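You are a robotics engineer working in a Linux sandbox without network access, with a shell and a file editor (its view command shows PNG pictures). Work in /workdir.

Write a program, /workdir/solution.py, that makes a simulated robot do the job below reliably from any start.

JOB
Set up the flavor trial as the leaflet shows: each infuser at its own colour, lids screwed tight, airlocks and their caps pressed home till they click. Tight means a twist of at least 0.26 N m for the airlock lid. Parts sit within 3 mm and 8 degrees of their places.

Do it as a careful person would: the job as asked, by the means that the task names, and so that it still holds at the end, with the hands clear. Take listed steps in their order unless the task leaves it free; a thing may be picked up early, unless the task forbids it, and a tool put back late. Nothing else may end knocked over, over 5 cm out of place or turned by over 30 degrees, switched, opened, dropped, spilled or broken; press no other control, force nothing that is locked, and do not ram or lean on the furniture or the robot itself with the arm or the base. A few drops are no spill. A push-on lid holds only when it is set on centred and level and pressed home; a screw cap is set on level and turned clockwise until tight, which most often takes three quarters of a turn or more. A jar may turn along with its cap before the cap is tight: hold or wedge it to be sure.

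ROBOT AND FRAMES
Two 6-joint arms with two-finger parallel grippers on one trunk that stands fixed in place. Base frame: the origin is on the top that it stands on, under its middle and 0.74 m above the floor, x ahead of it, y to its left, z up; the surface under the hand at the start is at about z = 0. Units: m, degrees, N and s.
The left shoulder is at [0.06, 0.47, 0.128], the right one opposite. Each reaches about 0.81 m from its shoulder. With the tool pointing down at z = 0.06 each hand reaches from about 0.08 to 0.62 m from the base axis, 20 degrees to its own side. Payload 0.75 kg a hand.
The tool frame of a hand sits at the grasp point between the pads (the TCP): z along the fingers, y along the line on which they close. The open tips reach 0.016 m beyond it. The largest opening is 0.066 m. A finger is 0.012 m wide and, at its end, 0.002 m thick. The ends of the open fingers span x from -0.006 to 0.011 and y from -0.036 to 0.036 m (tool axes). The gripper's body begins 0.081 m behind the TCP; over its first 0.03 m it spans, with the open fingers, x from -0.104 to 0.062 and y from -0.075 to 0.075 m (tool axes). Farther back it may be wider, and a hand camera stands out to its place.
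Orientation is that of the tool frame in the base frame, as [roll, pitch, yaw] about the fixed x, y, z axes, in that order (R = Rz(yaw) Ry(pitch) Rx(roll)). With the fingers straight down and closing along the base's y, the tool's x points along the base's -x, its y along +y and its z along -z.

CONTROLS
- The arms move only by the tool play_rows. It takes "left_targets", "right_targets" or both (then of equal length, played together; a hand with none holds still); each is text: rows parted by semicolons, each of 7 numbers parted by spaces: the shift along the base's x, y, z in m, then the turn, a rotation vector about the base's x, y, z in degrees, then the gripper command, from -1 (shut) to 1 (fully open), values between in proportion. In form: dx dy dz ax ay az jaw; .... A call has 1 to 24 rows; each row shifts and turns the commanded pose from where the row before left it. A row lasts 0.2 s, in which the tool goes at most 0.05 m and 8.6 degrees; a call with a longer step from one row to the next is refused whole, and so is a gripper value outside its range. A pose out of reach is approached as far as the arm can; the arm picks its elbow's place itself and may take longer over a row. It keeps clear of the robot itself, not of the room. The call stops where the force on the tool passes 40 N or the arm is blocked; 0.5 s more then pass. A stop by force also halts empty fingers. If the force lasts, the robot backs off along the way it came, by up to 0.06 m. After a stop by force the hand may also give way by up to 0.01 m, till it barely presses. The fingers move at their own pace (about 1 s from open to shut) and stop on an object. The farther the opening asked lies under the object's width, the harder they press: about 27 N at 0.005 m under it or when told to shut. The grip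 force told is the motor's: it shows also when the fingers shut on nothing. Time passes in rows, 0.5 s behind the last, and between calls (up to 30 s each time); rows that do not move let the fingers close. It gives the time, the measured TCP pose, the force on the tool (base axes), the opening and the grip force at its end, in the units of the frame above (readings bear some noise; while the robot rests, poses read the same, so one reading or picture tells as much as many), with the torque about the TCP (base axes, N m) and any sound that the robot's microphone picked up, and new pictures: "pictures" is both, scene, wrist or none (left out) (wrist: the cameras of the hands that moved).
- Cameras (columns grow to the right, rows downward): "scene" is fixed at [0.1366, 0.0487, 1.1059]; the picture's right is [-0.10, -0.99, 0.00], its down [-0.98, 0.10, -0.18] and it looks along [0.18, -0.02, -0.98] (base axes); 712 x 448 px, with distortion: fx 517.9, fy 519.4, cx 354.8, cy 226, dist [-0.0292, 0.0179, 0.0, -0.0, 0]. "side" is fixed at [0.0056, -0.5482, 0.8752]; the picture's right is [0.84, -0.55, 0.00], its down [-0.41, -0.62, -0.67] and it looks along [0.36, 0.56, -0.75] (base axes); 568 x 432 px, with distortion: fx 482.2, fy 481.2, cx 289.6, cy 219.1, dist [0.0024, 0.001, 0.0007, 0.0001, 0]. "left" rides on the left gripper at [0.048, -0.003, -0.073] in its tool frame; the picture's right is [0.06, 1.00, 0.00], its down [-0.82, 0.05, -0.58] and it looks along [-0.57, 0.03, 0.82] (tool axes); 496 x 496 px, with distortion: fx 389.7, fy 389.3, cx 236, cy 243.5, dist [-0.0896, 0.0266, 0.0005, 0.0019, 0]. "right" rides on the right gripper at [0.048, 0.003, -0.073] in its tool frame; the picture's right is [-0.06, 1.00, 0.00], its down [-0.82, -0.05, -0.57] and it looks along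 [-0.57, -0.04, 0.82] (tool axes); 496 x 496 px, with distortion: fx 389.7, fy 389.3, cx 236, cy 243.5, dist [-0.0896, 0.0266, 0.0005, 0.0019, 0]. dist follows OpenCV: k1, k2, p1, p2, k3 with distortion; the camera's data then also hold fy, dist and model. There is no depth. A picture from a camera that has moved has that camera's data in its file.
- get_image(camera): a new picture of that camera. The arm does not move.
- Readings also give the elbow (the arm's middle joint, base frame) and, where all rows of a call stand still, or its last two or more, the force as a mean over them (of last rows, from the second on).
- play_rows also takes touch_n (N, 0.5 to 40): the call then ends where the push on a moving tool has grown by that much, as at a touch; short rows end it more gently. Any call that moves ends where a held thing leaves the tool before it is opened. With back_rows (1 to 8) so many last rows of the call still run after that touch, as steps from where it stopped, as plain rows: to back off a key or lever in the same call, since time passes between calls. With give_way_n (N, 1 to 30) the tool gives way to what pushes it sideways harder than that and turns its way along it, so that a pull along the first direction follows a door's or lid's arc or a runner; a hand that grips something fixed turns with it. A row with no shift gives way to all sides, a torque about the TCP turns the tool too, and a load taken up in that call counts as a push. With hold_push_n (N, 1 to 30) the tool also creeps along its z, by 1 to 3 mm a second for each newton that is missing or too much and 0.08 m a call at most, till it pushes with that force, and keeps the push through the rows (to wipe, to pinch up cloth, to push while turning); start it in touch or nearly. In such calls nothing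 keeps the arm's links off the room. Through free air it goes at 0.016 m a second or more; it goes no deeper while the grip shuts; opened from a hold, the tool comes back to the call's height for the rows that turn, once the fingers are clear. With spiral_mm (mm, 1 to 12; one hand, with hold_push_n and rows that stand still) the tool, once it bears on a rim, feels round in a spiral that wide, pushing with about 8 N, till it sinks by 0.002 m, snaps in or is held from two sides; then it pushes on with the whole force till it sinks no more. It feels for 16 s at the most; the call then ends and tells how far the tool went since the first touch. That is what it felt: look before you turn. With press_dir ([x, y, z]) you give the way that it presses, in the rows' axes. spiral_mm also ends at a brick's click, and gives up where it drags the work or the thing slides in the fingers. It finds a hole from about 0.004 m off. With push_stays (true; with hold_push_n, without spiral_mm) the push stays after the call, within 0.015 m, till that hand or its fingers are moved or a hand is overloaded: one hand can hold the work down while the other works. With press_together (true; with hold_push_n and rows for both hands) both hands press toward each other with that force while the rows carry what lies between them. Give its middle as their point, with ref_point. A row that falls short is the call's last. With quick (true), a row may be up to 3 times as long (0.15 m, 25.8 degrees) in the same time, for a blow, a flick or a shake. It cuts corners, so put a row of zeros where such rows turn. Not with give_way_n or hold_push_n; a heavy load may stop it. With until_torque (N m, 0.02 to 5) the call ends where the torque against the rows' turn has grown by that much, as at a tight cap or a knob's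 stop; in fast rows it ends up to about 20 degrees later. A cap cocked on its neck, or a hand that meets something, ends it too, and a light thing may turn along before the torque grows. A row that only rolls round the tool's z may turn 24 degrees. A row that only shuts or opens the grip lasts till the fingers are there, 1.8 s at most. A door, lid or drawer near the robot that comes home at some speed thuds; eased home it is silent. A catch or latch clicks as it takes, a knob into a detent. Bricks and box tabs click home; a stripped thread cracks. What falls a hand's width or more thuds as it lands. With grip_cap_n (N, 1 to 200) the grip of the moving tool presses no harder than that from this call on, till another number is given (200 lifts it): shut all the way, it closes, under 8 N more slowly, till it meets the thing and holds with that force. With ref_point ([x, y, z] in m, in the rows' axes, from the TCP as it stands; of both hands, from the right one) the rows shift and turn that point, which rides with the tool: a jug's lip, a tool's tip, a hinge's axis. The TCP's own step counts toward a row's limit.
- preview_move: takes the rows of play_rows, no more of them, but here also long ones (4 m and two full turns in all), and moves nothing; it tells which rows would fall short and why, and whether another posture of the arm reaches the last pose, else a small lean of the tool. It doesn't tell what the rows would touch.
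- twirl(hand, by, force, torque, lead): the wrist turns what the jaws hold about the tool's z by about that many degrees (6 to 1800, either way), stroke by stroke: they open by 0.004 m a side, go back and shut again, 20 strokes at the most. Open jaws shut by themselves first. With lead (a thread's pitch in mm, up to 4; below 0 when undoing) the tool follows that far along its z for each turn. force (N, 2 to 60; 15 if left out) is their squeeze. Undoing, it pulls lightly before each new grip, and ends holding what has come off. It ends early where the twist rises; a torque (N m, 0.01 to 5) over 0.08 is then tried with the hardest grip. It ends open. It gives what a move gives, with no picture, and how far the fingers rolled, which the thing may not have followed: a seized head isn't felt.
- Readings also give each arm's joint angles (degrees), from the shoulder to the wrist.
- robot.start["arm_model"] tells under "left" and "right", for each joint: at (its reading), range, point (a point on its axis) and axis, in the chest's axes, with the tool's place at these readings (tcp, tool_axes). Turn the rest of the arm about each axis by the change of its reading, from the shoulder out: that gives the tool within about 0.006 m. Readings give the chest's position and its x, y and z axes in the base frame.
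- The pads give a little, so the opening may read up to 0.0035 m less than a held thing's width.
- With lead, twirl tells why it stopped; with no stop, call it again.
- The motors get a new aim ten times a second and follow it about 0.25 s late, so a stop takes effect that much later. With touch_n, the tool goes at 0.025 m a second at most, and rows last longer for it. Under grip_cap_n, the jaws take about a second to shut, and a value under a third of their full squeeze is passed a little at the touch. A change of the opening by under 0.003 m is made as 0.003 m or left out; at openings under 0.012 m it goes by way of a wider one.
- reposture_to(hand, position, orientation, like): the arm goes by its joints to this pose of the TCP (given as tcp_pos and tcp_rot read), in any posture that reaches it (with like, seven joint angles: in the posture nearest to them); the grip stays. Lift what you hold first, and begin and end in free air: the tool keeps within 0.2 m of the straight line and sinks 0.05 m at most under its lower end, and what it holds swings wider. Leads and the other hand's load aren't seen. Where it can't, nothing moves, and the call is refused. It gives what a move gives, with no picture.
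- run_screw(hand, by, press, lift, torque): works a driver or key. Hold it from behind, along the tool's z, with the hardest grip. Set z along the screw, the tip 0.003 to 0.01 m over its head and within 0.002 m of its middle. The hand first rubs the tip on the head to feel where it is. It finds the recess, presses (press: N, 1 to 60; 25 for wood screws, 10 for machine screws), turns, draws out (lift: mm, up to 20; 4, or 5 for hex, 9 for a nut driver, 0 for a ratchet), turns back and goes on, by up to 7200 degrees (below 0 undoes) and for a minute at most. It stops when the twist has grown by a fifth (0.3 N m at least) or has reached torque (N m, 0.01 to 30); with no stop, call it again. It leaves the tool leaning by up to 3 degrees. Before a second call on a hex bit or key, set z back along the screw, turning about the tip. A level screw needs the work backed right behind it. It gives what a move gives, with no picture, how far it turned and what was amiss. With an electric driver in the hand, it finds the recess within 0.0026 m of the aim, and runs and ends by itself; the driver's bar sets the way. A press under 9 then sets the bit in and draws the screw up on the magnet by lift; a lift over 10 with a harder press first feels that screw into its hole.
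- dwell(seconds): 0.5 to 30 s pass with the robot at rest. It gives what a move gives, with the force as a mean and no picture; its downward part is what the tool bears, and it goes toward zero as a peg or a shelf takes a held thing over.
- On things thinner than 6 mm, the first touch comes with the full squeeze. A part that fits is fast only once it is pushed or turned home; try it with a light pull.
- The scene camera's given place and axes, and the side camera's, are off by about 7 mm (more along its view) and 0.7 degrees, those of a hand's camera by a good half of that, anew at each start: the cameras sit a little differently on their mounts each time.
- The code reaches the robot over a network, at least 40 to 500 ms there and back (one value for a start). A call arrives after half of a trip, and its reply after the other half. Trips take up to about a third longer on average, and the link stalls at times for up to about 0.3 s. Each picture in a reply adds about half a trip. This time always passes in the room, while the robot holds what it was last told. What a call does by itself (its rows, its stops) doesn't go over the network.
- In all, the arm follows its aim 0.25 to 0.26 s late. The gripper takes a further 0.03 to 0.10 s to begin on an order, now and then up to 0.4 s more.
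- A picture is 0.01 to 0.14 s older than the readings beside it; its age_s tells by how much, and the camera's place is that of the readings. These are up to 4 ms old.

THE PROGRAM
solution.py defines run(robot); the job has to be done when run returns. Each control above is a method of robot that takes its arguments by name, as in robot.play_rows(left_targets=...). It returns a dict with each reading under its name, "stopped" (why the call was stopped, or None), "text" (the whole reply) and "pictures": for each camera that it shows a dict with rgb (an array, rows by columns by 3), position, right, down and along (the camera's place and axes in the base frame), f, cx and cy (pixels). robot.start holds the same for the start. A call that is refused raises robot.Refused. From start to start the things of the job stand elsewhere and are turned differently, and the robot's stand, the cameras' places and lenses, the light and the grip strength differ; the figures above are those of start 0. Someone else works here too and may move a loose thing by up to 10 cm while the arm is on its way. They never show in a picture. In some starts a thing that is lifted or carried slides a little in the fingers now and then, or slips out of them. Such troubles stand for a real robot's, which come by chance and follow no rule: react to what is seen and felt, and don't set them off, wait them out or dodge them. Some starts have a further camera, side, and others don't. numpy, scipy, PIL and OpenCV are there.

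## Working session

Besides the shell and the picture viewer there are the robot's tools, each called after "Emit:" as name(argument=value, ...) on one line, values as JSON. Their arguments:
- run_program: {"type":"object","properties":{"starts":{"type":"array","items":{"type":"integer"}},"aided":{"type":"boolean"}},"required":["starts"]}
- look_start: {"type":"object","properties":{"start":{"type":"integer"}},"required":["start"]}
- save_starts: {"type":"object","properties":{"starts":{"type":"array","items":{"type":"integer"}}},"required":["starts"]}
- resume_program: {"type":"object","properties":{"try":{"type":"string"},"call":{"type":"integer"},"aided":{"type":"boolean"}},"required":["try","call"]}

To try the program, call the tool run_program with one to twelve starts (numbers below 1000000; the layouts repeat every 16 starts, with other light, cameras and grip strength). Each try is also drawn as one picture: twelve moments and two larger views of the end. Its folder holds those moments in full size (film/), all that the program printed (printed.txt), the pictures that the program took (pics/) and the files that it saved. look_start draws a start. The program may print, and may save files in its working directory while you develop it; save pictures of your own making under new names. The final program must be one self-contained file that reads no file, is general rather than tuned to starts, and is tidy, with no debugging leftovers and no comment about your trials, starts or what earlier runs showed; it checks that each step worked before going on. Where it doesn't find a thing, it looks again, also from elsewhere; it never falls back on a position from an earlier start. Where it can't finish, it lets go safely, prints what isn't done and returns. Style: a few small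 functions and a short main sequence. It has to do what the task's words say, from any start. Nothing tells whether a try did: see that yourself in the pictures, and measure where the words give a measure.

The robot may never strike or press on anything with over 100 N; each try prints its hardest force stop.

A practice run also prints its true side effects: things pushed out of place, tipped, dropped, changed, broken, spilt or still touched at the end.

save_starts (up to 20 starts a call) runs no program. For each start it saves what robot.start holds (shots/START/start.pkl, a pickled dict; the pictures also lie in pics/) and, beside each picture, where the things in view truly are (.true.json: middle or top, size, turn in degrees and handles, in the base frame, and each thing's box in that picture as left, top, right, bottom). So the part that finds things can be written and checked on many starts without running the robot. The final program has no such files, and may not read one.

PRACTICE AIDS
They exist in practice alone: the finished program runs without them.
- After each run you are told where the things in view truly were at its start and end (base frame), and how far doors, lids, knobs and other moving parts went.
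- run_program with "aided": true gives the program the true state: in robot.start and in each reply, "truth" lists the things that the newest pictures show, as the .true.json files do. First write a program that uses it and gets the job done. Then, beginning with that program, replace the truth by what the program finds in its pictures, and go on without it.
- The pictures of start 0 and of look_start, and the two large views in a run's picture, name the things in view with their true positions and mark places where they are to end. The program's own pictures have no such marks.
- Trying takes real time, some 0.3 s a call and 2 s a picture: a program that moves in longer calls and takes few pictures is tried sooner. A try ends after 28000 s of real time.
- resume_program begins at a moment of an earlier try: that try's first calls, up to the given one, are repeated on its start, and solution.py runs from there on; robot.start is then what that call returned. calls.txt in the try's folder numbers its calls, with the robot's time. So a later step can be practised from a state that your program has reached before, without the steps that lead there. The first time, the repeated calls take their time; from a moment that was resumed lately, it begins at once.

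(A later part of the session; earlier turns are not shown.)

```bash
cd /workdir && cat src/35_calib.py src/45_plan.py src/90_main.py
```

```text
# ---------------------------------------------------------------- calibration

# From the holder: ahead, toward the arm's own side, up; then heading and tilt in degrees.
CALIBRATION_VIEWS = [(-0.08, 0.3, 0.22, 50, 0), (-0.03, 0.17, 0.2, 85, 0), (-0.12, 0.1, 0.2, 0, 0), (-0.08, 0.05, 0.17, 50, 15),
                     (-0.02, 0.08, 0.2, 120, -5), (-0.13, 0, 0.17, 10, 10), (-0.2, 0.25, 0.2, 70, 0)]
OFFSET_SPREAD, MOUNT_SPREAD = DEG * np.array([1.2, 0.7, 0.6, 3.0, 1.3, 2.2]), spread(4.5, 4.5, 4.5, 0.35, 0.35, 0.35)


@dataclass
class Sighting:
    """Where the camera of an arm was seen to be: against the holder at joint readings q, or (q None) against the fingers."""
    arm: Arm
    q: np.ndarray
    camera: np.ndarray
    weight: np.ndarray


def sighting(arm, q, view, found, doubt):
    camera = inv(found.pose) @ view.pose
    steps = np.array([twist_of(found.pivot @ camera @ motion(e) @ inv(found.pivot @ camera)) for e in 1e-5 * np.eye(6)]).T / 1e-5
    covariance = inv(steps.T @ found.information @ steps + np.eye(6)) + np.diag(doubt**2)
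    return Sighting(arm, q, camera, np.linalg.cholesky(inv(covariance)).T)


def solve_calibration(arms, mounts, holder, sightings):
    """Sets the offsets and mounts of the arms that explain the sightings best, and gives the holder's pose."""
    def unpack(x):
        for arm, mount, (offset, seat) in zip(arms, mounts, x[3:].reshape(2, 2, 6)):
            arm.offset, arm.mount = offset * OFFSET_SPREAD, mount @ motion(seat * MOUNT_SPREAD)
        return holder @ shift(0.015 * x[0], 0.015 * x[1]) @ spin(2 * DEG * x[2])

    def misfit(x):
        to_holder, rows = inv(unpack(x)), [x]
        for s in sightings:
            camera = s.arm.mount if s.q is None else to_holder @ s.arm.forward(s.q + s.arm.offset) @ s.arm.mount
            error = s.weight @ twist_of(inv(s.camera) @ camera)
            rows.append(error / (1 + error @ error / 25)**0.3)
        return np.concatenate(rows)

    return unpack(least_squares(misfit, np.zeros(27), max_nfev=20).x)


def calibrate(bench):
    """Shows each hand's camera its own fingers and the holder from many sides, to learn where the hand truly is."""
    arms, mounts, guess, sightings = bench.arms, [arm.mount for arm in bench.arms], bench.holder.pose, []

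    def learn(arm, q, view, found, doubt):
        if found.match > 0.35 and found.seen > 0.3:
            sightings.append(sighting(arm, q, view, found, doubt))
            bench.holder.pose = solve_calibration(arms, mounts, guess, sightings)
            for each in arms:
                each.read(each.reply)
                each.aim = each.q

    for arm in arms:
        for k, (x, y, z, heading, tilt) in enumerate(CALIBRATION_VIEWS):
            bench.travel(arm, shift(guess[0, 3] + x, guess[1, 3] - arm.sign * y, z) @ leaning(arm.sign * heading * DEG, tilt * DEG))
            view = arm.view()
            if k == 0:
                bare = View(view.picture, arm.mount)
                learn(arm, None, bare, fit(bare, finger_edges, np.eye(4), MOUNT_SPREAD, arm.mount[:3, 3]), spread(0.3, 0.3, 0.5, 0.2, 0.2, 0.2))
                view = arm.view(view.picture)
            sigma = spread(7, 7, 5, 2.5, 2.5, 2.5) if sum(s.arm is arm for s in sightings) < 3 else spread(5, 5, 4, 1.2, 1.2, 1.2)
            found = fit(view, HOLDER.edges, bench.holder.pose, sigma, (inv(bench.holder.pose) @ arm.pose @ shift(z=-0.15))[:3, 3])
            learn(arm, arm.q - arm.offset, view, found, spread(0.7, 0.7, 0.7, 0.12, 0.12, 0.12))
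        if sum(s.arm is arm for s in sightings) < 4:
            raise Mishap(f"the {arm.name} hand's camera does not find the holder")
    bench.camera_error = shift(*(bench.holder.pose - guess)[:2, 3])


# ---------------------------------------------------------------- choosing how to take and put

STANDOFF = 0.055
TURNS = DEG * np.arange(0, 360, 10)
# How far the hand may lean from a part's axis (degrees), and what that costs.
STANDING_TILTS = {0: 0, -12: 0.2, 12: 0.4, -24: 1, 24: 1.5, -36: 3, 36: 3.5, 46: 6}
LYING_TILTS = {-42: 0, -55: 1, -70: 3, 55: 4, 70: 6, -90: 6, 90: 7, -110: 8, 110: 8, -130: 9, 130: 9}
DETOUR = 6.0
PEEKS = MM * np.array(list(product(range(-130, 60, 10), range(0, 80, 10), (18, 30, 42))))


@dataclass
class Move:
    cost: float
    part: Thing
    slot: int
    arm: Arm = None
    take: np.ndarray = None    # the tool's pose at the part
    opening: float = WIDEST
    turn: float = None         # the turn about its axis with which the part is put in; None if it needs a stop on the table first


def grasp_of(kind, tilt, hold=None):
    """The tool's pose in the frame of a part that it holds."""
    return shift(z=hold or kind.hold) @ leaning(0, tilt * DEG) @ shift(-PAD, 0, -kind.depth)


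def opening_for(kind, gap=0.008):
    return min(2 * (kind.radius + gap), WIDEST)


def peek_pose(kind, grasp):
    """A near pose of the tool, in the frame of the part when home, from which its camera sees past the held part to its place."""
    def pixels(points):
        p = apply(inv(grasp @ CAMERA), points)
        return 50 + 83 * p[..., :2] / p[..., 2:]

    way, sight = PEEKS[norm(PEEKS).argmin()], np.ones((100, 100), np.uint8)
    if kind in GOES_ON:
        for shape in (kind.outline(), *apply(grasp, finger_outlines(2 * kind.radius))):
            cv2.fillConvexPoly(sight, cv2.convexHull(pixels(shape).astype(np.int32)), 0)
        seen = sample(sight, pixels(ring(GOES_ON[kind].radius, 0)[::2, :3] - PEEKS[:, None])).mean(1)
        way = PEEKS[np.argmin(norm(PEEKS) - 0.2 * seen)]
    return shift(*way) @ shift(z=kind.entry - kind.seat) @ grasp


def work_cost(bench, arm, poses, opening, solids, bound=np.inf):
    """What it costs to be at each of these poses: strain of the arm and want of room."""
    cost = max(arm.strain(pose) for pose in poses)
    if cost >= bound:
        return np.inf
    balls = [arm.balls(pose, opening) for pose in poses]
    lowest = min(points[:, 2].min() for points, _ in balls)
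    return cost + excess(-min(bench.room(each, solids, -0.009) for each in balls), -0.012, 0.004) + excess(-lowest, 0, 0.002)


def best_turn(bench, arm, poses_at, opening, solids, turns=TURNS):
    """The cheapest turn about a part's axis, and its cost. Staying as the hand is now has a small advantage."""
    best = np.inf, None
    for turn in turns:
        poses = poses_at(turn)
        change = min(angle_between(poses[0], arm.pose) / (8 * DEG), 1) * 0.8 + 0.2 * abs(arm.inverse(poses[0])[5]) / np.pi
        best = min(best, (change + work_cost(bench, arm, poses, opening, solids, best[0] - change), turn), key=lambda option: option[0])
    return best


def plan(bench, part, slot, direct=False):
    """The best way to take a part that is meant for a slot, or (slot None) for a better place on the table."""
    kind, moves = part.kind, [Move(np.inf, part, slot)]
    around_part, around_place = bench.solids([part, *bench.stack(part.slot)]), bench.solids([part, *bench.stack(slot)])
    tilts = LYING_TILTS if part.pose[2, 2] < 0.9 else STANDING_TILTS
    for (tilt, awkward), arm in product(tilts.items(), bench.arms):
        grasp = grasp_of(kind, tilt)
        if awkward > min(move.cost for move in moves):
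            continue
        takes = []
        for opening, cramped in {opening_for(kind, 0.0045): 1.5, opening_for(kind): 0}.items():
            cost, turn = best_turn(bench, arm, lambda t: [part.pose @ spin(t) @ grasp @ shift(z=-z) for z in (0, STANDOFF / 2, STANDOFF)], opening, around_part)
            takes.append((cost + cramped + awkward, opening, turn))
        cost, opening, turn = min(takes)
        if cost < np.inf:
            take = part.pose @ spin(turn) @ grasp
            if slot is not None:
                put_cost, put_turn = plan_put(bench, arm, kind, grasp, slot, around_place)
                moves.append(Move(cost + put_cost, part, slot, arm, take, opening, put_turn))
            if not direct and kind is not THERMOMETER:
                moves.append(Move(cost - 0.7 * awkward + DETOUR + 1, part, slot, arm, take, opening))
    return min(moves, key=lambda move: move.cost)


def plan_put(bench, arm, kind, grasp, slot, solids):
    tool = shift(z=kind.release - kind.seat) @ grasp
    poses = np.array([tool, tool @ shift(z=-STANDOFF), peek_pose(kind, grasp)])
    return best_turn(bench, arm, lambda t: bench.place(kind, slot) @ spin(t) @ poses, opening_for(kind), solids)


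def plan_stop(bench, arm):
    """Where on the table to put the held part down so that it is easy to take on to the holder: the part's pose."""
    part, solids = arm.held, bench.solids()
    spots = [np.array([x, y, 0.02]) for x in np.arange(0.1, 0.52, 0.02) for y in np.arange(-0.24, 0.25, 0.02)]
    rooms = np.array([min(bench.room((p[None], np.zeros(1)), solids, -1), 0.075) - 0.1 * abs(p[1]) for p in spots])
    options = []
    for _ in range(4):
        at = spots[rooms.argmax()]
        rooms[norm(spots - at) < 0.06] = -1
        spot_pose = shift(*at[:2])
        for rest in [resting(BODY, spot_pose @ spin(a), 90) for a in TURNS[::3]] if part.kind is BODY else [spot_pose]:
            cost, turn = best_turn(bench, arm, lambda t: [rest @ spin(t) @ arm.grasp @ shift(z=-z) for z in (0, STANDOFF)],
                                   opening_for(part.kind), solids, TURNS[::18] if part.kind is BODY else TURNS)
            if cost < min([6, *(option[0] for option in options)]) or not options and cost < np.inf:
                options.append((cost + plan(bench.foresee(part.kind), Thing(part.kind, part.look, rest), 1, direct=True).cost, rest @ spin(turn)))
    if not options:
        raise Mishap(f"there is no room to put the {part.kind.name} down")
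    return min(options, key=lambda option: option[0])[1]


def next_move(bench, kind):
    """Pairs the loose parts of a kind with their slots, and gives the easiest of these moves."""
    loose = sorted((part for part in bench.parts if part.kind is kind and part.slot is None), key=lambda part: part.middle()[1, 3])
    free = [slot for slot in ([WELL] if kind is THERMOMETER else range(WELL)) if all(part.kind is not kind for part in bench.stack(slot))]
    slots = [bench.tags.index(part.look) for part in loose] if kind is INFUSER else sorted(free, key=lambda slot: bench.place(kind, slot)[1, 3])
    move = min((plan(bench, part, slot) for part, slot in zip(loose, slots)), key=lambda move: move.cost - (move.slot == 1))
    if move.arm is None:
        raise Mishap(f"the {kind.name} is out of reach")
    return move


# ---------------------------------------------------------------- the job

def prepare(bench):
    """Learns where the things and the hands are."""
    bench.survey()
    calibrate(bench)
    bench.rack.pose = None
    bench.survey()


def locate(bench, part):
    if part.kind is THERMOMETER:
        bench.find_thermometer()
    elif part.pose is None:
        bench.search(part)
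    elif part.kind is BODY:
        bench.inspect(part)


def clear_away(bench, part):
    """Moves a part aside if it would be hard to get at once the stacks have grown beside it."""
    if part.pose is None:
        bench.search(part)
    later = plan(bench.foresee(part.kind), part, 1).cost
    if later > 12 and later > (move := plan(bench, part, None)).cost + 1:
        set_down(bench, pick_up(bench, move).arm)


def advance(bench, kind):
    """Does the next thing that is left to do for the parts of a kind."""
    parts = [part for part in bench.parts if part.kind is kind and not part.done]
    for part in parts:
        if part.slot is not None:
            return FASTENINGS[kind](bench, part)
        if part.pose is None:
            locate(bench, part)
    move = pick_up(bench, next_move(bench, kind))
    if move.turn is None:
        set_down(bench, move.arm)
    else:
        put_in(bench, move.arm, move.slot, move.turn)


def free_hands(bench):
    """Puts down what a hand still holds after a mishap, or else draws it back."""
    for arm in bench.arms:
        if arm.held and arm.held.slot is None and abs(arm.width - 2 * arm.held.kind.radius) < 0.006:
            set_down(bench, arm)
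        elif arm.held:
            if arm.held.slot is None:
                arm.held.pose = None
            let_go(arm)
        elif not arm.parked:
            arm.play([arm.q])
            arm.play(arm.line(arm.pose @ shift(z=-0.03)))


def persist(step, bench, *details):
    """Does a step, again and again till it works. Gives up when too much has gone wrong."""
    for attempt in range(8):
        try:
            if attempt:
                free_hands(bench)
            return step(bench, *details)
        except (Mishap, bench.robot.Refused) as mishap:
            print("Trying again:", mishap)
    raise Mishap("too much went wrong")


def run(robot):
    bench = Bench(robot)
    try:
        persist(prepare, bench)
        for part in bench.parts[::-1]:
            persist(locate, bench, part)
        for part in bench.parts:
            if part.kind in (LID, BODY, BELL, CAP):
                persist(clear_away, bench, part)
        for kind in ORDER:
            while not all(part.done for part in bench.parts if part.kind is kind):
                persist(advance, bench, kind)
        print("The flavor trial is set up.")
    except Mishap:
        print("Not done:", ", ".join(part.kind.name for part in bench.parts if not part.done))
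    for arm in bench.arms:
        bench.park(arm)
```

```bash
cd /workdir && cat src/50_skills.py; cat dev/log.py; cat build.sh dl.sh cl.sh; cat mo.py; cat dev/lib.py
```

```text
# ---------------------------------------------------------------- taking and putting

def pick_up(bench, move):
    """Looks at the part from close by till the plan holds, closes on it and checks the grip. Gives the final plan."""
    part, kind = move.part, move.part.kind
    for _ in range(4):
        arm = move.arm
        arm.opening = move.opening
        bench.travel(arm, move.take @ shift(z=-STANDOFF))
        bench.examine(arm.view(), part)
        move = plan(bench, part, move.slot)
        if move.arm is arm and apart(arm.pose, move.take @ shift(z=-STANDOFF)) < 0.015 and angle_between(arm.pose, move.take) < 12 * DEG:
            break
    else:
        raise Mishap(f"no way to take the {kind.name} was found")
    arm.opening = move.opening
    reach_in(arm, move.take, 0.02 + kind.height - kind.hold - kind.depth)
    before = part.middle()
    bench.examine(arm.view(), part, 3)
    if apart(part.middle(), before) > 0.004:
        raise Mishap(f"the {kind.name} has moved")
    arm.grip(0)
    arm.held, arm.grasp, part.slot = part, squared(inv(part.pose) @ arm.pose), None
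    check_grip(arm)
    return move


def reach_in(arm, pose, run_up):
    """Brings the open fingers round a part, along their own direction."""
    before = pose @ shift(z=-run_up)
    arm.aim = arm.q
    arm.go(arm.line(before))
    arm.settle(before, 1.2 * MM)
    arm.go(arm.line(pose, 0.01))
    if (inv(pose) @ arm.pose)[2, 3] < -0.005:
        raise Mishap("the fingers came down on something")


def untwisted(grasp):
    """The same grasp with the round part turned about its axis so that the fingers close along its y."""
    return spin(np.pi / 2 - bearing(grasp[:3, 1])) @ grasp


def squared(grasp):
    """The grasp that the pads make of it: they bring the part to their middle, with its axis across their line."""
    grasp = untwisted(grasp)
    return shift(grasp[0, 3], 0, grasp[2, 3]) @ pitch(np.arctan2(grasp[0, 2], grasp[2, 2]))


def check_grip(arm):
    kind = arm.held.kind
    if not -0.0055 < arm.width - 2 * kind.radius < 0.002:
        raise Mishap(f"the {kind.name} is not between the fingers as it should be")


def see_held(arm, view):
    """Measures how the part lies in the fingers."""
    part, kind = arm.held, HELD_BODY if arm.held.kind is BODY else arm.held.kind
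    check_grip(arm)
    for slide in (2, 6):
        found = fit(view, kind.edges, arm.pose @ inv(squared(arm.grasp)), spread(slide, 0.7, slide, 0.7, 1.5 * slide, 0.01), UP * kind.hold)
        if found.match > kind.least:
            part.pose, arm.grasp = found.pose, untwisted(inv(found.pose) @ arm.pose)
            return
    raise Mishap(f"the {kind.name} is not seen in the fingers")


def see_place(bench, view, kind, slot):
    """Measures where a part of this kind has to go: its pose when it is home."""
    seated = [part for part in bench.parts if part.slot is not None]
    at = np.array([*SLOTS[slot], HOLDER.height])
    found = fit(view.without(seated), HOLDER.edges, bench.holder.pose, spread(3, 3, 1.5, 0.2, 0.2, 0.7), at)
    place = shift(*apply(found.pose, [*SLOTS[slot], kind.seat]))
    if found.match < HOLDER.least or found.seen < 0.12:
        place = bench.place(kind, slot)
        if kind not in GOES_ON:
            raise Mishap("the holder is not where it was")
    else:
        bench.holder.pose = shift(*found.pose[:2, 3]) @ spin(bearing(found.pose[:3, 0]))
    if kind not in GOES_ON:
        return place
    base = next(part for part in bench.stack(slot) if part.kind is GOES_ON[kind])
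    found = see_in_stack(view, base.kind, shift(z=base.kind.seat - kind.seat) @ place, 0.8)
    if found is None:
        raise Mishap(f"the {base.kind.name} is not seen in its place")
    base.pose = found.pose
    return shift(z=kind.seat - kind.entry) @ shift(*apply(found.pose, [0, 0, kind.entry - base.kind.seat]))


def see_in_stack(view, kind, pose, rise):
    """Fits a part of a stack, which may have rocked in its pocket. Gives None if it is not there."""
    shape = MOUNTED_BODY if kind is BODY else kind
    found = fit(view, shape.edges, pose, spread(1.5, 1.5, rise, 1.5, 1.5, 0.01), UP * (0.03 - kind.seat))
    return found if found.match > shape.least and found.seen > 0.2 else None


def put_in(bench, arm, slot, turn):
    """Lines the held part up with its place by sight and lowers it; where it meets a rim, it is lifted and lined up again."""
    part, kind = arm.held, arm.held.kind
    for aside in MM * np.array([(0, 0), (0, 0), (1.3, 0), (-1.3, 0), (0, 1.3), (0, -1.3)]):
        bench.travel(arm, bench.place(kind, slot) @ spin(turn) @ peek_pose(kind, arm.grasp))
        view = arm.view()
        see_held(arm, view)
        seat = see_place(bench, view.without([part], 5), kind, slot)
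        if lower(arm, seat @ spin(turn) @ shift(*aside) @ arm.grasp, kind):
            break
    else:
        raise Mishap(f"the {kind.name} does not go in")
    let_go(arm)
    part.slot, part.pose = slot, seat
    check_seat(arm.view(), part)


def lower(arm, seated, kind):
    """Takes the held part down through the entry of its place in short steps. Tells whether it went in."""
    def at(height):
        return shift(z=height - kind.seat) @ seated

    arm.aim = arm.q
    arm.go(arm.line(at(kind.entry + 0.012)))
    arm.settle(at(kind.entry + 0.004))
    end = kind.release - 0.002
    for height in np.linspace(kind.entry, end, int((kind.entry - end) / 0.005) + 2):
        arm.go(arm.line(at(height), 0.003))
        lag = (arm.pose - at(height))[2, 3]
        if lag > 0.004:
            break
    return height + lag < min(kind.release + 0.007, (kind.release + kind.entry) / 2)


def let_go(arm):
    """Eases off, opens and draws back along the fingers."""
    arm.play([arm.q])
    arm.grip(opening_for(arm.held.kind))
    arm.held = None
    arm.go(arm.line(arm.pose @ shift(z=-STANDOFF)))


def check_seat(view, part):
    kind, seat = part.kind, part.pose
    found = see_in_stack(view, kind, *((shift(z=0.003) @ seat, 3) if kind is LID else (seat, 1.2)))
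    if found is None:
        part.slot = part.pose = None
        raise Mishap(f"the {kind.name} did not stay in its place")
    part.pose, part.done = found.pose, kind not in FASTENINGS


def set_down(bench, arm):
    """Puts the held part on the table."""
    part, rest = arm.held, plan_stop(bench, arm)
    bench.travel(arm, shift(z=0.025) @ rest @ arm.grasp)
    see_held(arm, arm.view())
    arm.settle(shift(z=0.01) @ rest @ arm.grasp, 0.002)
    arm.go(arm.line(shift(z=-0.001) @ rest @ arm.grasp, 0.004))
    part.pose = rest
    let_go(arm)


# ---------------------------------------------------------------- screwing and pressing

TIGHT = 0.3    # N m beyond the friction of wrist and thread; the job asks for 0.26


def stand_over(bench, part, grasp, opening, roll=None):
    """Brings an upright hand over a part of a stack and looks at it. Gives the arm and the part's pose, taken as upright."""
    solids, place = bench.solids(bench.stack(part.slot)), bench.place(part.kind, part.slot)
    options = [(*best_turn(bench, arm, lambda t: [place @ spin(t) @ grasp], opening, solids), arm) for arm in bench.arms]
    _, turn, arm = min(options, key=lambda option: option[0] + 10 * option[2].span(place @ grasp))
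    if roll is not None:
        turn += arm.sign * arm.inverse(place @ spin(turn) @ grasp)[5] - roll
    arm.opening = max(opening, 0.05)
    bench.travel(arm, arm.raised(place @ spin(turn) @ grasp, place[2, 3] + part.kind.height + 0.04))
    part.pose = place
    check_seat(arm.view(), part)
    return arm, shift(*apply(part.pose, UP * grasp[2, 3])) @ shift(z=-grasp[2, 3]) @ spin(turn)


def screw_down(bench, lid):
    """Runs the lid down its thread in long strokes. To tighten it, the jar is leant till it wedges in its pocket."""
    grasp, running = shift(z=0.018) @ leaning(0), []
    for finishing in (False, False, True, False, True):
        arm, pose = stand_over(bench, lid, grasp, WIDEST, -155 * DEG)
        reach_in(arm, pose @ grasp, 0.02)
        arm.grip(0)
        arm.held, arm.grasp = lid, grasp
        check_grip(arm)
        if finishing:
            lid.done = tighten(arm, pose, bench.holder.pose[:3, 1], np.median(running[:5])) > TIGHT
        else:
            running += [twist(arm, pose, 61 * DEG) for _ in range(5)]
        let_go(arm)
        if lid.done:
            return
    raise Mishap("the lid does not get tight")


def tighten(arm, centre, axis, friction):
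    """Leans the stack about an axis, step by step, while turning its lid, and sets it upright again. Gives the largest twist."""
    most = 0
    for lean in np.arange(4.5, 9.1, 0.75) * DEG:
        most = max(most, twist(arm, centre, 7 * DEG, lean * axis) - friction)
        if most > 1.3 * TIGHT:
            break
    twist(arm, centre, 7 * DEG)
    return most


def twist(arm, centre, angle, lean=np.zeros(3)):
    """Turns the held lid clockwise, bearing on it lightly, with its stack leant by a rotation vector. Gives the wrist's torque."""
    upright = shift(*centre[:2, 3], arm.pose[2, 3]) @ leaning(bearing(-arm.forward(arm.aim)[:3, 0]) - angle)
    q = arm.inverse(motion(np.r_[0, 0, 0, lean], np.r_[centre[:2, 3], 0.02]) @ upright) + arm.leaning_on(5 * -UP)
    arm.go([np.r_[q[:5], roll] for roll in np.linspace(arm.aim[5], q[5], int(angle / (6.5 * DEG)) + 2)[1:]])
    return -arm.pose[:3, 2] @ arm.reply[arm.name + "_moment"]


def press_home(bench, part):
    """Presses straight down, harder and harder, till the part snaps in. A body takes the fingers as a wedge in its mouth."""
    opening, sunk = (0.014, 0.01) if part.kind is BODY else (0.012, 0)
    grasp = shift(z=part.kind.height - sunk) @ leaning(0) @ shift(-PAD, 0, -0.015)
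    arm, pose = stand_over(bench, part, grasp, opening)
    arm.opening = opening
    arm.aim = arm.q
    arm.go(arm.line(shift(z=sunk + 0.012) @ pose @ grasp))
    arm.settle(shift(z=sunk + 0.004) @ pose @ grasp)
    arm.go(arm.line(shift(z=0.001) @ pose @ grasp, 0.004))
    for force in range(8, 50, 5):
        q = arm.inverse(shift(z=(arm.pose - pose @ grasp)[2, 3]) @ pose @ grasp)
        stopped = arm.play([q + arm.leaning_on(force * -UP)] * 2)
        part.done = "snap" in arm.heard or "click" in arm.heard
        if part.done or stopped:
            break
    arm.play([arm.q])
    arm.go(arm.line(shift(z=sunk + 0.02) @ arm.pose))
    if not part.done:
        raise Mishap(f"the {part.kind.name} did not click")


FASTENINGS = {LID: screw_down, BODY: press_home, CAP: press_home}




# ======================= dev layer (never in the final program)
import pickle as _pk, os as _os, time as _time, traceback as _tb, json as _json, sys as _sys
np.set_printoptions(suppress=True, precision=1, linewidth=220)
class _D: n = 0; truth = []; fits = []; ov = {}; robot = None; t = 0; bench = None; log = None
_CFG = _json.load(open('/workdir/dev/cfg.json'))
def say(*a):
    if _D.log is None: _D.log = open('dev.txt', 'w')
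    print('[%d]' % _D.n, *a, file=_D.log, flush=True)
class Recorder:
    def __init__(s, robot): s._r = robot; s.start = robot.start; s.Refused = robot.Refused
    def __getattr__(s, name):
        f = getattr(s._r, name)
        def g(**kw):
            o = f(**kw); _D.n += 1; _D.t = o.get('t', _D.t)
            if o.get('truth'): _D.truth = o['truth']
            for p in (o.get('pictures') or {}).values(): p['n'] = _D.n
            h = [l for l in o['text'].splitlines() if l.startswith('heard')]
            if h: say('   HEARD', h)
            if o.get('stopped'): say('   STOPPED', o['stopped'][:150])
            if _D.bench is not None and name != 'get_image':
                nm = 'left' if 'left_targets' in kw or kw.get('hand') == 'left' else 'right'; P = np.array(o[nm + '_tcp_pos']); fr = _sys._getframe(1); ch = []
                while fr and len(ch) < 4: ch.append(fr.f_code.co_name); fr = fr.f_back; ch = [c for c in ch if c not in ('play', '_play2', 'go', 'g')]
                T = sorted((t for t in _D.truth if norm(np.array(t['centre'][:2]) - P[:2]) < .05), key=lambda t: -t['centre'][2])[:3]
                if not hasattr(_D, 'cl'): _D.cl = open('calls.log', 'w')
                print(_D.n, nm[0], '<'.join(ch[:2]), (P * 1000).round(1), 'F', np.array(o[nm + '_ft_force']), 'w %.1f' % (o[nm + '_grip_width'] * 1000), *['%s%s/%s/%.0f' % (t['name'].split()[-1][:3], [round(v * 1000) for v in t['centre']], t['tilt'], t['yaw']) for t in T], file=_D.cl, flush=True)
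            return o
        return g
def _true(name, at):
    T = [t for t in _D.truth if name.split()[-1] in t['name'] and ('holder' in name) == ('holder' in t['name'])]
    return min(T, key=lambda t: norm(np.array(t['centre']) - at), default=None)
_fit = fit
def fit(view, edges_for, pose, sigma, pivot=np.zeros(3), draws=4000):
    f = _fit(view, edges_for, pose, sigma, pivot, draws); kind = getattr(edges_for, '__self__', None); n = view.picture.get('n', 0); who = _sys._getframe(1).f_code.co_name
    if who in ('refit', 'see_in_stack', '<genexpr>'): who = _sys._getframe(2).f_code.co_name
    if n not in _D.ov: _D.ov = {n: view.rgb[..., ::-1].copy()}; _os.makedirs('ov', exist_ok=True); _pk.dump(dict(view.picture, rgb=cv2.imencode('.png', view.rgb)[1]), open('ov/%04d.pic' % n, 'wb'))
    uv, _, seen = view.lay(edges_for((inv(f.pose) @ view.pose)[:3, 3]), f.pose); im = _D.ov[n]
    for p, s in zip(uv, seen):
        if abs(p).max() < 5000: cv2.circle(im, (int(round(p[0])), int(round(p[1]))), 1, ((0, 255, 0) if f.match > getattr(kind, 'least', .3) else (0, 0, 255)) if s else (128, 128, 128), -1)
    cv2.imwrite('ov/%04d.jpg' % n, im[::-1, ::-1] if im.shape[0] == im.shape[1] else im)
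    txt = ''; t = None
    if kind is not None:
        c = apply(f.pose, [0, 0, kind.height / 2]); t = _true(kind.name, c)
        txt = 'moved %s' % ((c - apply(pose, [0, 0, kind.height / 2])) * 1000) + (' tilt %.1f' % (np.arccos(min(f.pose[2, 2], 1)) / DEG))
        if t and norm(c - t['centre']) < .05: txt += ' | err %s tilt %s' % ((c - t['centre']) * 1000, t['tilt'])
    _D.fits.append(dict(n=n, who=who, kind=getattr(kind, 'name', None), cam=view.pose, open=cv2.imencode('.png', view.open)[1], prior=pose, sigma=sigma, pivot=pivot, pose=f.pose, match=f.match, truth=t))
    say('  fit', who, getattr(kind, 'name', 'fingers').split()[-1], '%.2f/%.2f' % (f.match, f.seen), txt)
    return f
def _wrap(name, before=None, after=None):
    f = globals()[name]
    def g(*a, **k):
        if before: say(name, before(*a, **k))
        r = f(*a, **k)
        if after: say(name, '->', after(r, *a, **k))
        return r
    globals()[name] = g
    for k in FASTENINGS:
        if FASTENINGS[k] is f: FASTENINGS[k] = g
def _mv(m):
    if m.arm is None: return 'none'
    g = untwisted(inv(m.part.pose) @ m.take)
    return '%s %s slot %s tilt %.0f head %.0f open %.0f cost %.1f turn %s at %s' % (m.part.kind.name, m.arm.name, m.slot, np.arctan2(g[0, 2], -g[2, 2]) / DEG, bearing(-m.take[:3, 0]) / DEG, m.opening * 1000, m.cost, None if m.turn is None else round(m.turn / DEG), m.part.middle()[:3, 3] * 1000)
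def _T(at):
    L = _true('lid', at); J = _true('jar', at - [0, 0, .05]); H = _true('holder', at)
    if not (L and J and H): return ''
    return '| lid %s/%s rel %.0f jar %.0f holder %s %.0f' % ([round(v * 1000) for v in L['centre']], L['tilt'], (L['yaw'] - J['yaw']) % 360, J['yaw'], [round(v * 1000) for v in H['centre'][:2]], H['yaw'])
def _st(a): r = a.reply; return 'F %s Mz %.2f w %.1f g %.0f' % (np.array(r[a.name + '_ft_force']), r[a.name + '_moment'][2], a.width * 1000, r[a.name + '_gripper_force'])
_wrap('pick_up', lambda b, m: _mv(m), lambda r, b, m: _mv(r) + ' ' + _st(r.arm) + ' grasp off %s' % ((inv(r.arm.grasp) @ shift(z=r.part.kind.hold))[:3, 3] * 1000))
_wrap('reach_in', None, lambda r, a, p, u: '%s %s' % ((inv(p) @ a.pose)[:3, 3] * 1000, _st(a)))
_wrap('lower', None, lambda r, a, s, k: '%s %s' % (r, ' '.join(_D.trace[-12:])))
_wrap('twist', None, lambda r, a, c, an, l=np.zeros(3): '%.2f lean %.1f q6 %.0f off %s z %.1f %s %s' % (r, norm(l) / DEG, a.sign * a.q[5] / DEG, (a.pose - c)[:2, 3] * 1000, a.pose[2, 3] * 1000, _st(a), _T(c[:3, 3])))
for _n in ('screw_down', 'press_home'): _wrap(_n, lambda b, p: '%s slot %s' % (p.kind.name, p.slot))
_wrap('set_down', lambda b, a: a.held.kind.name)
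_play = Arm.play; _D.trace = []
def _play2(s, path, **kw):
    r = _play(s, path, **kw); who = _sys._getframe(1).f_code.co_name; who2 = _sys._getframe(2).f_code.co_name if who == 'go' else who
    e = (s.pose - s.forward(path[-1]))[:3, 3] * 1000
    if who2 == 'settle' and _sys._getframe(3).f_code.co_name == 'lower': _D.trace.append('s(%.1f,%.1f,%.1f)' % tuple(e))
    if who2 == 'lower':
        if len(path) and not _D.trace or _sys._getframe(2).f_locals.get('end') is None: _D.trace = []
        else: _D.trace.append('%.0f(%.1f,%.1f,%.1f|%.0f)' % (_sys._getframe(2).f_locals['height'] * 1000, *e, s.reply[s.name + '_ft_force'][2]))
    if who2 == 'press_home': L = _sys._getframe(2 if who == 'go' else 1).f_locals; say('   press', L.get('force'), (s.pose - L['pose'] @ L['grasp'])[:3, 3] * 1000, _st(s))
    return r
Arm.play = _play2
def _dump(bench):
    rs = bench.robot; bench.robot = None
    for a in bench.arms: a.robot = None
    keep = [a.reply for a in bench.arms]
    for a in bench.arms: a.reply = {k: v for k, v in a.reply.items() if k != 'pictures'}
    st = dict(arms=[dict(vars(a)) for a in bench.arms], bench={k: v for k, v in vars(bench).items() if k not in ('arms', 'parts', 'holder', 'rack', 'thermometer', 'misses')},
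              things=[{k: v for k, v in vars(t).items() if k != 'kind'} for t in [bench.holder, bench.rack, *bench.parts]])
    st['bench']['clutter'] = bench.clutter.astype(np.float16)
    _os.makedirs('st', exist_ok=True); _pk.dump(st, open('st/%d.pkl' % _D.n, 'wb'))
    bench.robot = rs
    for a, r in zip(bench.arms, keep): a.robot = rs; a.reply = r
def _step(f):
    def g(bench, *a):
        if f.__name__ == 'advance':
            _dump(bench); say('=== advance', a[0].name, 't %.0f' % _D.t)
            if a[0].name == _CFG.get('stop_at'): raise KeyboardInterrupt
        elif f.__name__ in ('locate', 'clear_away') and getattr(_D, 'resumed', 0) and _sys._getframe(1).f_code.co_name == 'persist': return
        elif f.__name__ == 'free_hands': say('=== free_hands')
        try: f(bench, *a)
        except (Mishap, bench.robot.Refused) as m:
            if _sys._getframe(1).f_code.co_name == 'persist':
                say('!!! MISHAP', m); _D.mishaps = getattr(_D, 'mishaps', 0) + 1
                if _D.mishaps >= _CFG.get('mishaps', 3): raise KeyboardInterrupt
            raise
    return g
_prepare = prepare
def prepare(bench):
    _D.bench = bench
    if bench.robot.start.get('t', 0) < 1 : return _prepare(bench)
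    _D.resumed = 1
    run_dir, _D.n = _CFG['resume']; st = _pk.load(open('/workdir/runs/%s/st/%d.pkl' % (run_dir, _D.n), 'rb'))
    for a, d in zip(bench.arms, st['arms']): vars(a).update(d, robot=bench.robot)
    vars(bench).update(st['bench'], robot=bench.robot); bench.clutter = bench.clutter.astype(np.float32)
    for t, d in zip([bench.holder, bench.rack, *bench.parts], st['things']): vars(t).update(d)
advance, locate, clear_away, free_hands, prepare = map(_step, (advance, locate, clear_away, free_hands, prepare))
_init = Arm.__init__
def _init2(s, robot, name):
    if robot.start.get('t', 0) >= 1 or 'arm_model' not in robot.start:
        class R: start = _pk.load(open('/workdir/shots/0/start.pkl', 'rb'))
        _init(s, R, name); s.robot = robot
    else: _init(s, robot, name)
Arm.__init__ = _init2
_run = run
def run(robot):
    t0 = _time.time()
    try: _run(Recorder(robot))
    except KeyboardInterrupt: pass
    except Exception: say(_tb.format_exc()); print(_tb.format_exc()[-900:])
    finally:
        _pk.dump(_D.fits, open('fits.pkl', 'wb')); say('END t %.0f real %.0f cpu %.0f mem %.0f' % (_D.t, _time.time() - t0, _time.process_time(), __import__('resource').getrusage(0).ru_maxrss / 1e3))
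#!/bin/bash
# usage: build.sh [dev files...]  -> solution.py
cd /workdir; cat src/*.py "$@" > solution.py; python3 -m py_compile solution.py && wc -l solution.py
#!/bin/bash
awk -v a=$3 -v b=$4 '{n=substr($1,2)+0} n>=a && n<=b' runs/$1_start$2/dev.txt | cut -c1-${5:-200}
#!/bin/bash
# cl.sh RUN START from to
awk -v a=$3 -v b=$4 '$1>=a && $1<=b' runs/$1_start$2/calls.log | cut -c1-${5:-175}
import sys,glob,cv2,pickle
from mont import mont
# mo.py RUN start:n,start:n [cols] [scale] [raw]
ims=[];ns=sys.argv[2].split(',')
for x in ns:
    s,n=x.split(':'); d=glob.glob(f'runs/{sys.argv[1]}_start{s}')[0]
    if len(sys.argv)>5: im=cv2.imdecode(pickle.load(open(f'{d}/ov/{int(n):04d}.pic','rb'))['rgb'],1)[...,::-1]; ims.append((im[::-1,::-1] if im.shape[0]==im.shape[1] else im).copy())
    else: ims.append(cv2.imread(f'{d}/ov/{int(n):04d}.jpg'))
mont(ims,'v/a.png',cols=int(sys.argv[3]) if len(sys.argv)>3 else 3,scale=float(sys.argv[4]) if len(sys.argv)>4 else 1,labels=ns)
import glob,pickle,json,sys
exec(''.join(open(f).read() for f in sorted(glob.glob('/workdir/src/*.py'))))
np.set_printoptions(suppress=True, precision=1, linewidth=220)
def load_fits(run):
    d=sorted(glob.glob(f'/workdir/runs/{run}*'))[0]; F=pickle.load(open(d+'/fits.pkl','rb'))
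    for f in F: f['dir']=d
    return F
def view_of(f):
    p=pickle.load(open('%s/ov/%04d.pic'%(f['dir'],f['n']),'rb')); p['rgb']=cv2.imdecode(p['rgb'],1)
    v=View(p,f['cam']); v.open=cv2.imdecode(f['open'],0); return v
def draw(v,edges_for,pose,col=(0,255,0),im=None):
    im=v.rgb[...,::-1].copy() if im is None else im
    uv,_,seen=v.lay(edges_for((inv(pose)@v.pose)[:3,3]),pose)
    for p,s in zip(uv,seen):
        if abs(p).max()<5000: cv2.circle(im,(int(round(p[0])),int(round(p[1]))),1,col if s else (128,128,128),-1)
    return im
```

```bash
cd /workdir; ls; ls runs | tail -30; ls dev; df -h . | tail -1
```

```text
__pycache__
build.sh
cl.sh
dev
dl.sh
jc.py
mo.py
mont.py
old
ov.py
pics
pm.py
runs
shots
solution.py
src
start0
v
025_start29
025_start30
025_start31
026_start16
027_start16
028_start16
029_start16
030_start16
031_start16
032_start16
033_start16
034_start16
035_start16
036_start32
036_start33
036_start34
036_start35
036_start36
036_start39
036_start40
036_start43
037_start32
037_start33
037_start34
037_start35
037_start36
037_start39
037_start40
037_start43
038_start43
base0.py
benches.pkl
bodies.pkl
cam0.py
cfg.json
data.py
e1.py
e10.py
e11.py
e12.py
e13.py
e14.py
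e15.py
e16.py
e17.py
e2.py
e3.py
e4.py
e5.py
e6.py
e7.py
e8.py
e9.py
fit0.py
kin.py
lib.py
log.py
logs.py
offsets.pkl
plot.py
rec.py
state.pkl
sub.py
t1.py
t10.py
t11.py
t12.py
t13.py
t14.py
t15.py
t16.py
t17.py
t18.py
t19.py
t2.py
t20.py
t21.py
t22.py
t23.py
t24.py
t25.py
t26.py
t27.py
t3.py
t4.py
t5.py
t6.py
t7.py
t8.py
t9.py
x.py
x1.py
x2.py
x3.py
/dev/vda        252G  3.1G   79G   4% /
```

View /workdir/start0/pics/000_scene.png

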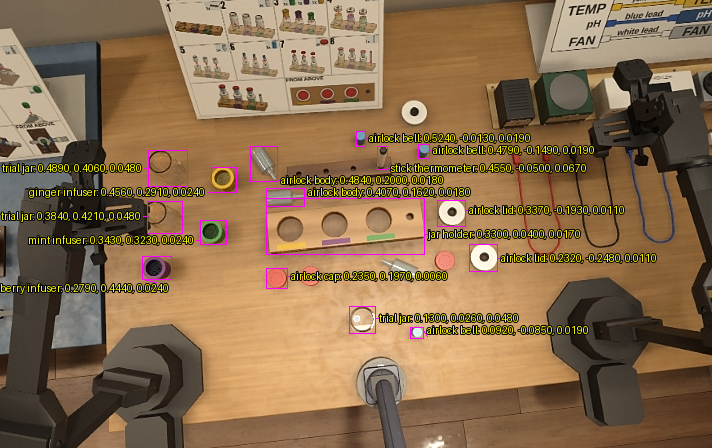

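```bash
cd /workdir && grep -n "MISHAP" runs/037_start33/dev.txt | head -3; ./dl.sh 037 33 480 640 | head -60; ls runs/037_start33 runs/037_start33/film
```

```text
235:[553] !!! MISHAP the right arm was stopped: stopped in row 3 (right hand): the force on the tool passed its limit at 55 N (the readings are from after the stop); the commanded pose is now the measured one
242:[564] !!! MISHAP the right arm was stopped: stopped in row 3 (right hand): the force on the tool passed its limit at 52 N (the readings are from after the stop); the commanded pose is now the measured one
249:[575] !!! MISHAP the right arm was stopped: stopped in row 3 (right hand): the force on the tool passed its limit at 58 N (the readings are from after the stop); the commanded pose is now the measured one
[481]   fit check_seat lid 0.74/1.00 moved [ 0.5 -0.6  4.4] tilt 0.4
[481] === advance lid t 750
[481] screw_down lid slot 0
[488]   fit check_seat lid 0.77/1.00 moved [0.7 0.8 3.8] tilt 0.5
[493] reach_in -> [ 0.2  0.7 -2. ] F [ 2.1 -0.1  3.9] Mz -0.04 w 66.0 g 0
[495] twist -> 0.15 lean 0.0 q6 -94 off [-1.  -0.5] z 116.9 F [0.4 0.5 6. ] Mz 0.15 w 54.9 g 33 | lid [316, 8, 103]/0 rel 353 jar 97 holder [314, -16] -86
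[496] twist -> 0.14 lean 0.0 q6 -34 off [-1.4 -0.3] z 116.3 F [ 3.9 -2.2  9.8] Mz 0.14 w 54.9 g 33 | lid [316, 8, 103]/0 rel 354 jar 96 holder [314, -16] -86
[497] twist -> 0.09 lean 0.0 q6 28 off [-1.  -0.2] z 116.0 F [ 3.3 -3.6  9.9] Mz 0.09 w 54.9 g 33 | lid [316, 8, 103]/0 rel 355 jar 95 holder [314, -16] -86
[498] twist -> 0.13 lean 0.0 q6 89 off [-0.3  0.1] z 115.1 F [ 1.7 -3.3  7.2] Mz 0.13 w 54.9 g 33 | lid [316, 8, 103]/0 rel 355 jar 95 holder [314, -16] -86
[499] twist -> 0.10 lean 0.0 q6 149 off [-0.5 -0.3] z 114.3 F [ 3.1 -2.1  7.4] Mz 0.10 w 54.9 g 33 | lid [316, 8, 103]/0 rel 355 jar 95 holder [314, -16] -86
[506]   fit check_seat lid 0.76/1.00 moved [-0.3  1.   0.9] tilt 0.4
[512] reach_in -> [-0.7  1.9  1.3] F [ 1.6 -1.5  3.8] Mz 0.07 w 65.9 g 0
[514] twist -> 0.10 lean 0.0 q6 -94 off [0.2 1. ] z 111.4 F [-0.9  2.2 10.1] Mz 0.10 w 54.5 g 33 | lid [316, 8, 103]/0 rel 357 jar 93 holder [314, -16] -86
[515] twist -> 0.08 lean 0.0 q6 -33 off [1.1 0.4] z 110.5 F [-0.9  1.   7.5] Mz 0.08 w 54.5 g 33 | lid [316, 8, 103]/0 rel 357 jar 93 holder [314, -16] -86
[516] twist -> 0.12 lean 0.0 q6 28 off [ 0.5 -0.6] z 109.9 F [0.7 1.  7.6] Mz 0.12 w 54.5 g 33 | lid [316, 8, 103]/0 rel 358 jar 92 holder [314, -16] -86
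[517] twist -> 0.12 lean 0.0 q6 89 off [-0.5 -0.8] z 109.1 F [-1.2  0.4 10.3] Mz 0.12 w 54.5 g 33 | lid [316, 8, 103]/0 rel 359 jar 91 holder [314, -16] -86
[518] twist -> 0.28 lean 0.0 q6 150 off [-0.5 -0.5] z 109.3 F [ 4.1 -5.3 12.8] Mz 0.28 w 54.5 g 32 | lid [316, 8, 103]/0 rel 56 jar 34 holder [314, -16] -86
[525]   fit check_seat lid 0.77/1.00 moved [ 0.9  0.7 -2.3] tilt 0.6
[531] reach_in -> [-0.4  0.4 -0.1] F [ 1.9 -0.8  4.1] Mz -0.09 w 66.0 g 0
[533] twist -> 0.35 lean 4.5 q6 -150 off [ 1.1 -4.6] z 111.6 F [-7.8 11.   7.3] Mz 0.35 w 54.9 g 33 | lid [316, 8, 103]/0 rel 62 jar 28 holder [314, -16] -86
[534] twist -> 0.29 lean 5.2 q6 -144 off [ 1.4 -5.9] z 111.9 F [-6.1  9.9  5.5] Mz 0.28 w 54.9 g 33 | lid [316, 8, 103]/0 rel 69 jar 21 holder [314, -16] -86
[535] twist -> 0.42 lean 6.0 q6 -137 off [ 1.6 -6.9] z 111.8 F [-6.2 10.9  5.6] Mz 0.42 w 54.9 g 33 | lid [316, 8, 103]/0 rel 76 jar 14 holder [314, -16] -86
[536] twist -> 0.70 lean 6.8 q6 -131 off [ 2.6 -6.5] z 111.8 F [-7.  10.6  6.3] Mz 0.71 w 54.9 g 33 | lid [316, 8, 103]/0 rel 80 jar 10 holder [314, -16] -86
[537] twist -> 0.13 lean 0.0 q6 -120 off [-0.1  1. ] z 110.4 F [ 4.7 -9.2  5.3] Mz 0.13 w 54.9 g 33 | lid [316, 8, 103]/0 rel 89 jar 1 holder [314, -16] -86
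[540] === advance airlock body t 855
[540] pick_up airlock body right slot 2 tilt -42 head 80 open 51 cost 2.3 turn 140 at [ 354.9 -287.2   19.1]
[547]   fit examine body 0.53/1.00 moved [ 2.9 -5.2 -0.4] tilt 89.7
[547]   fit refine bell 0.51/1.00 moved [ 0.3 -1.7 -2.5] tilt 0.1 | err [-0.2 -2.1 -2.2] tilt 0
[553]    STOPPED stopped in row 3 (right hand): the force on the tool passed its limit at 55 N (the readings are from after the stop); the commanded pose is now the me
[553] !!! MISHAP the right arm was stopped: stopped in row 3 (right hand): the force on the tool passed its limit at 55 N (the readings are from after the stop); the commanded pose is now the measured
[553] === free_hands
[555] === advance airlock body t 883
[555] pick_up airlock body right slot 2 tilt -42 head 80 open 51 cost 1.7 turn 140 at [ 357.8 -292.4   18.7]
[558]   fit examine body 0.53/1.00 moved [-0.   0.2  0.2] tilt 89.6
[558]   fit refine bell 0.55/1.00 moved [ 0.  -1.4 -2. ] tilt 0.1 | err [-0.5 -1.8 -1.7] tilt 0
[564]    STOPPED stopped in row 3 (right hand): the force on the tool passed its limit at 52 N (the readings are from after the stop); the commanded pose is now the me
[564] !!! MISHAP the right arm was stopped: stopped in row 3 (right hand): the force on the tool passed its limit at 52 N (the readings are from after the stop); the commanded pose is now the measured
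[564] === free_hands
[566] === advance airlock body t 898
[566] pick_up airlock body right slot 2 tilt -42 head 80 open 51 cost 1.7 turn 140 at [ 357.8 -292.2   18.9]
[569]   fit examine body 0.51/1.00 moved [ 0.2 -0.5  0.3] tilt 89.3
[569]   fit refine bell 0.59/1.00 moved [-1.3 -0.1 -1.5] tilt 0.0 | err [-1.8 -0.6 -1.2] tilt 0
[575]    STOPPED stopped in row 3 (right hand): the force on the tool passed its limit at 58 N (the readings are from after the stop); the commanded pose is now the me
[575] !!! MISHAP the right arm was stopped: stopped in row 3 (right hand): the force on the tool passed its limit at 58 N (the readings are from after the stop); the commanded pose is now the measured
[575] === free_hands
[577] === advance airlock body t 912
[577] pick_up airlock body right slot 2 tilt -42 head 80 open 51 cost 1.6 turn 140 at [ 357.9 -292.8   19.3]
[580]   fit examine body 0.52/1.00 moved [ 0.2  0.3 -0.2] tilt 89.5
[580]   fit refine bell 0.59/1.00 moved [ 0.4  0.  -0.2] tilt 0.1 | err [-1.4 -0.5 -1.4] tilt 0
[586]    STOPPED stopped in row 2 (right hand): the force on the tool passed its limit at 51 N (the readings are from after the stop); the commanded pose is now the me
[586] !!! MISHAP the right arm was stopped: stopped in row 2 (right hand): the force on the tool passed its limit at 51 N (the readings are from after the stop); the commanded pose is now the measured
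[586] === free_hands
[588] === advance airlock body t 926
[588] pick_up airlock body right slot 2 tilt -42 head 80 open 51 cost 1.6 turn 140 at [ 358.1 -292.5   19.1]
[591]   fit examine body 0.53/1.00 moved [-0.1  0.1 -0.3] tilt 89.6
[591]   fit refine bell 0.55/1.00 moved [ 0.  -0.1 -0.2] tilt 0.1 | err [-1.4 -0.7 -1.7] tilt 0
[597]    STOPPED stopped in row 3 (right hand): the force on the tool passed its limit at 54 N (the readings are from after the stop); the commanded pose is now the me
[597] !!! MISHAP the right arm was stopped: stopped in row 3 (right hand): the force on the tool passed its limit at 54 N (the readings are from after the stop); the commanded pose is now the measured
[597] === free_hands
[599] === advance airlock body t 940
runs/037_start33:
calls.log
calls.txt
dev.txt
film
film.png
fits.pkl
ov
pics
printed.txt
solution.py
st

runs/037_start33/film:
00_0s.png
01_38s.png
02_78s.png
03_114s.png
04_180s.png
05_253s.png
06_314s.png
07_438s.png
08_610s.png
09_756s.png
10_883s.png
11_988s.png
```

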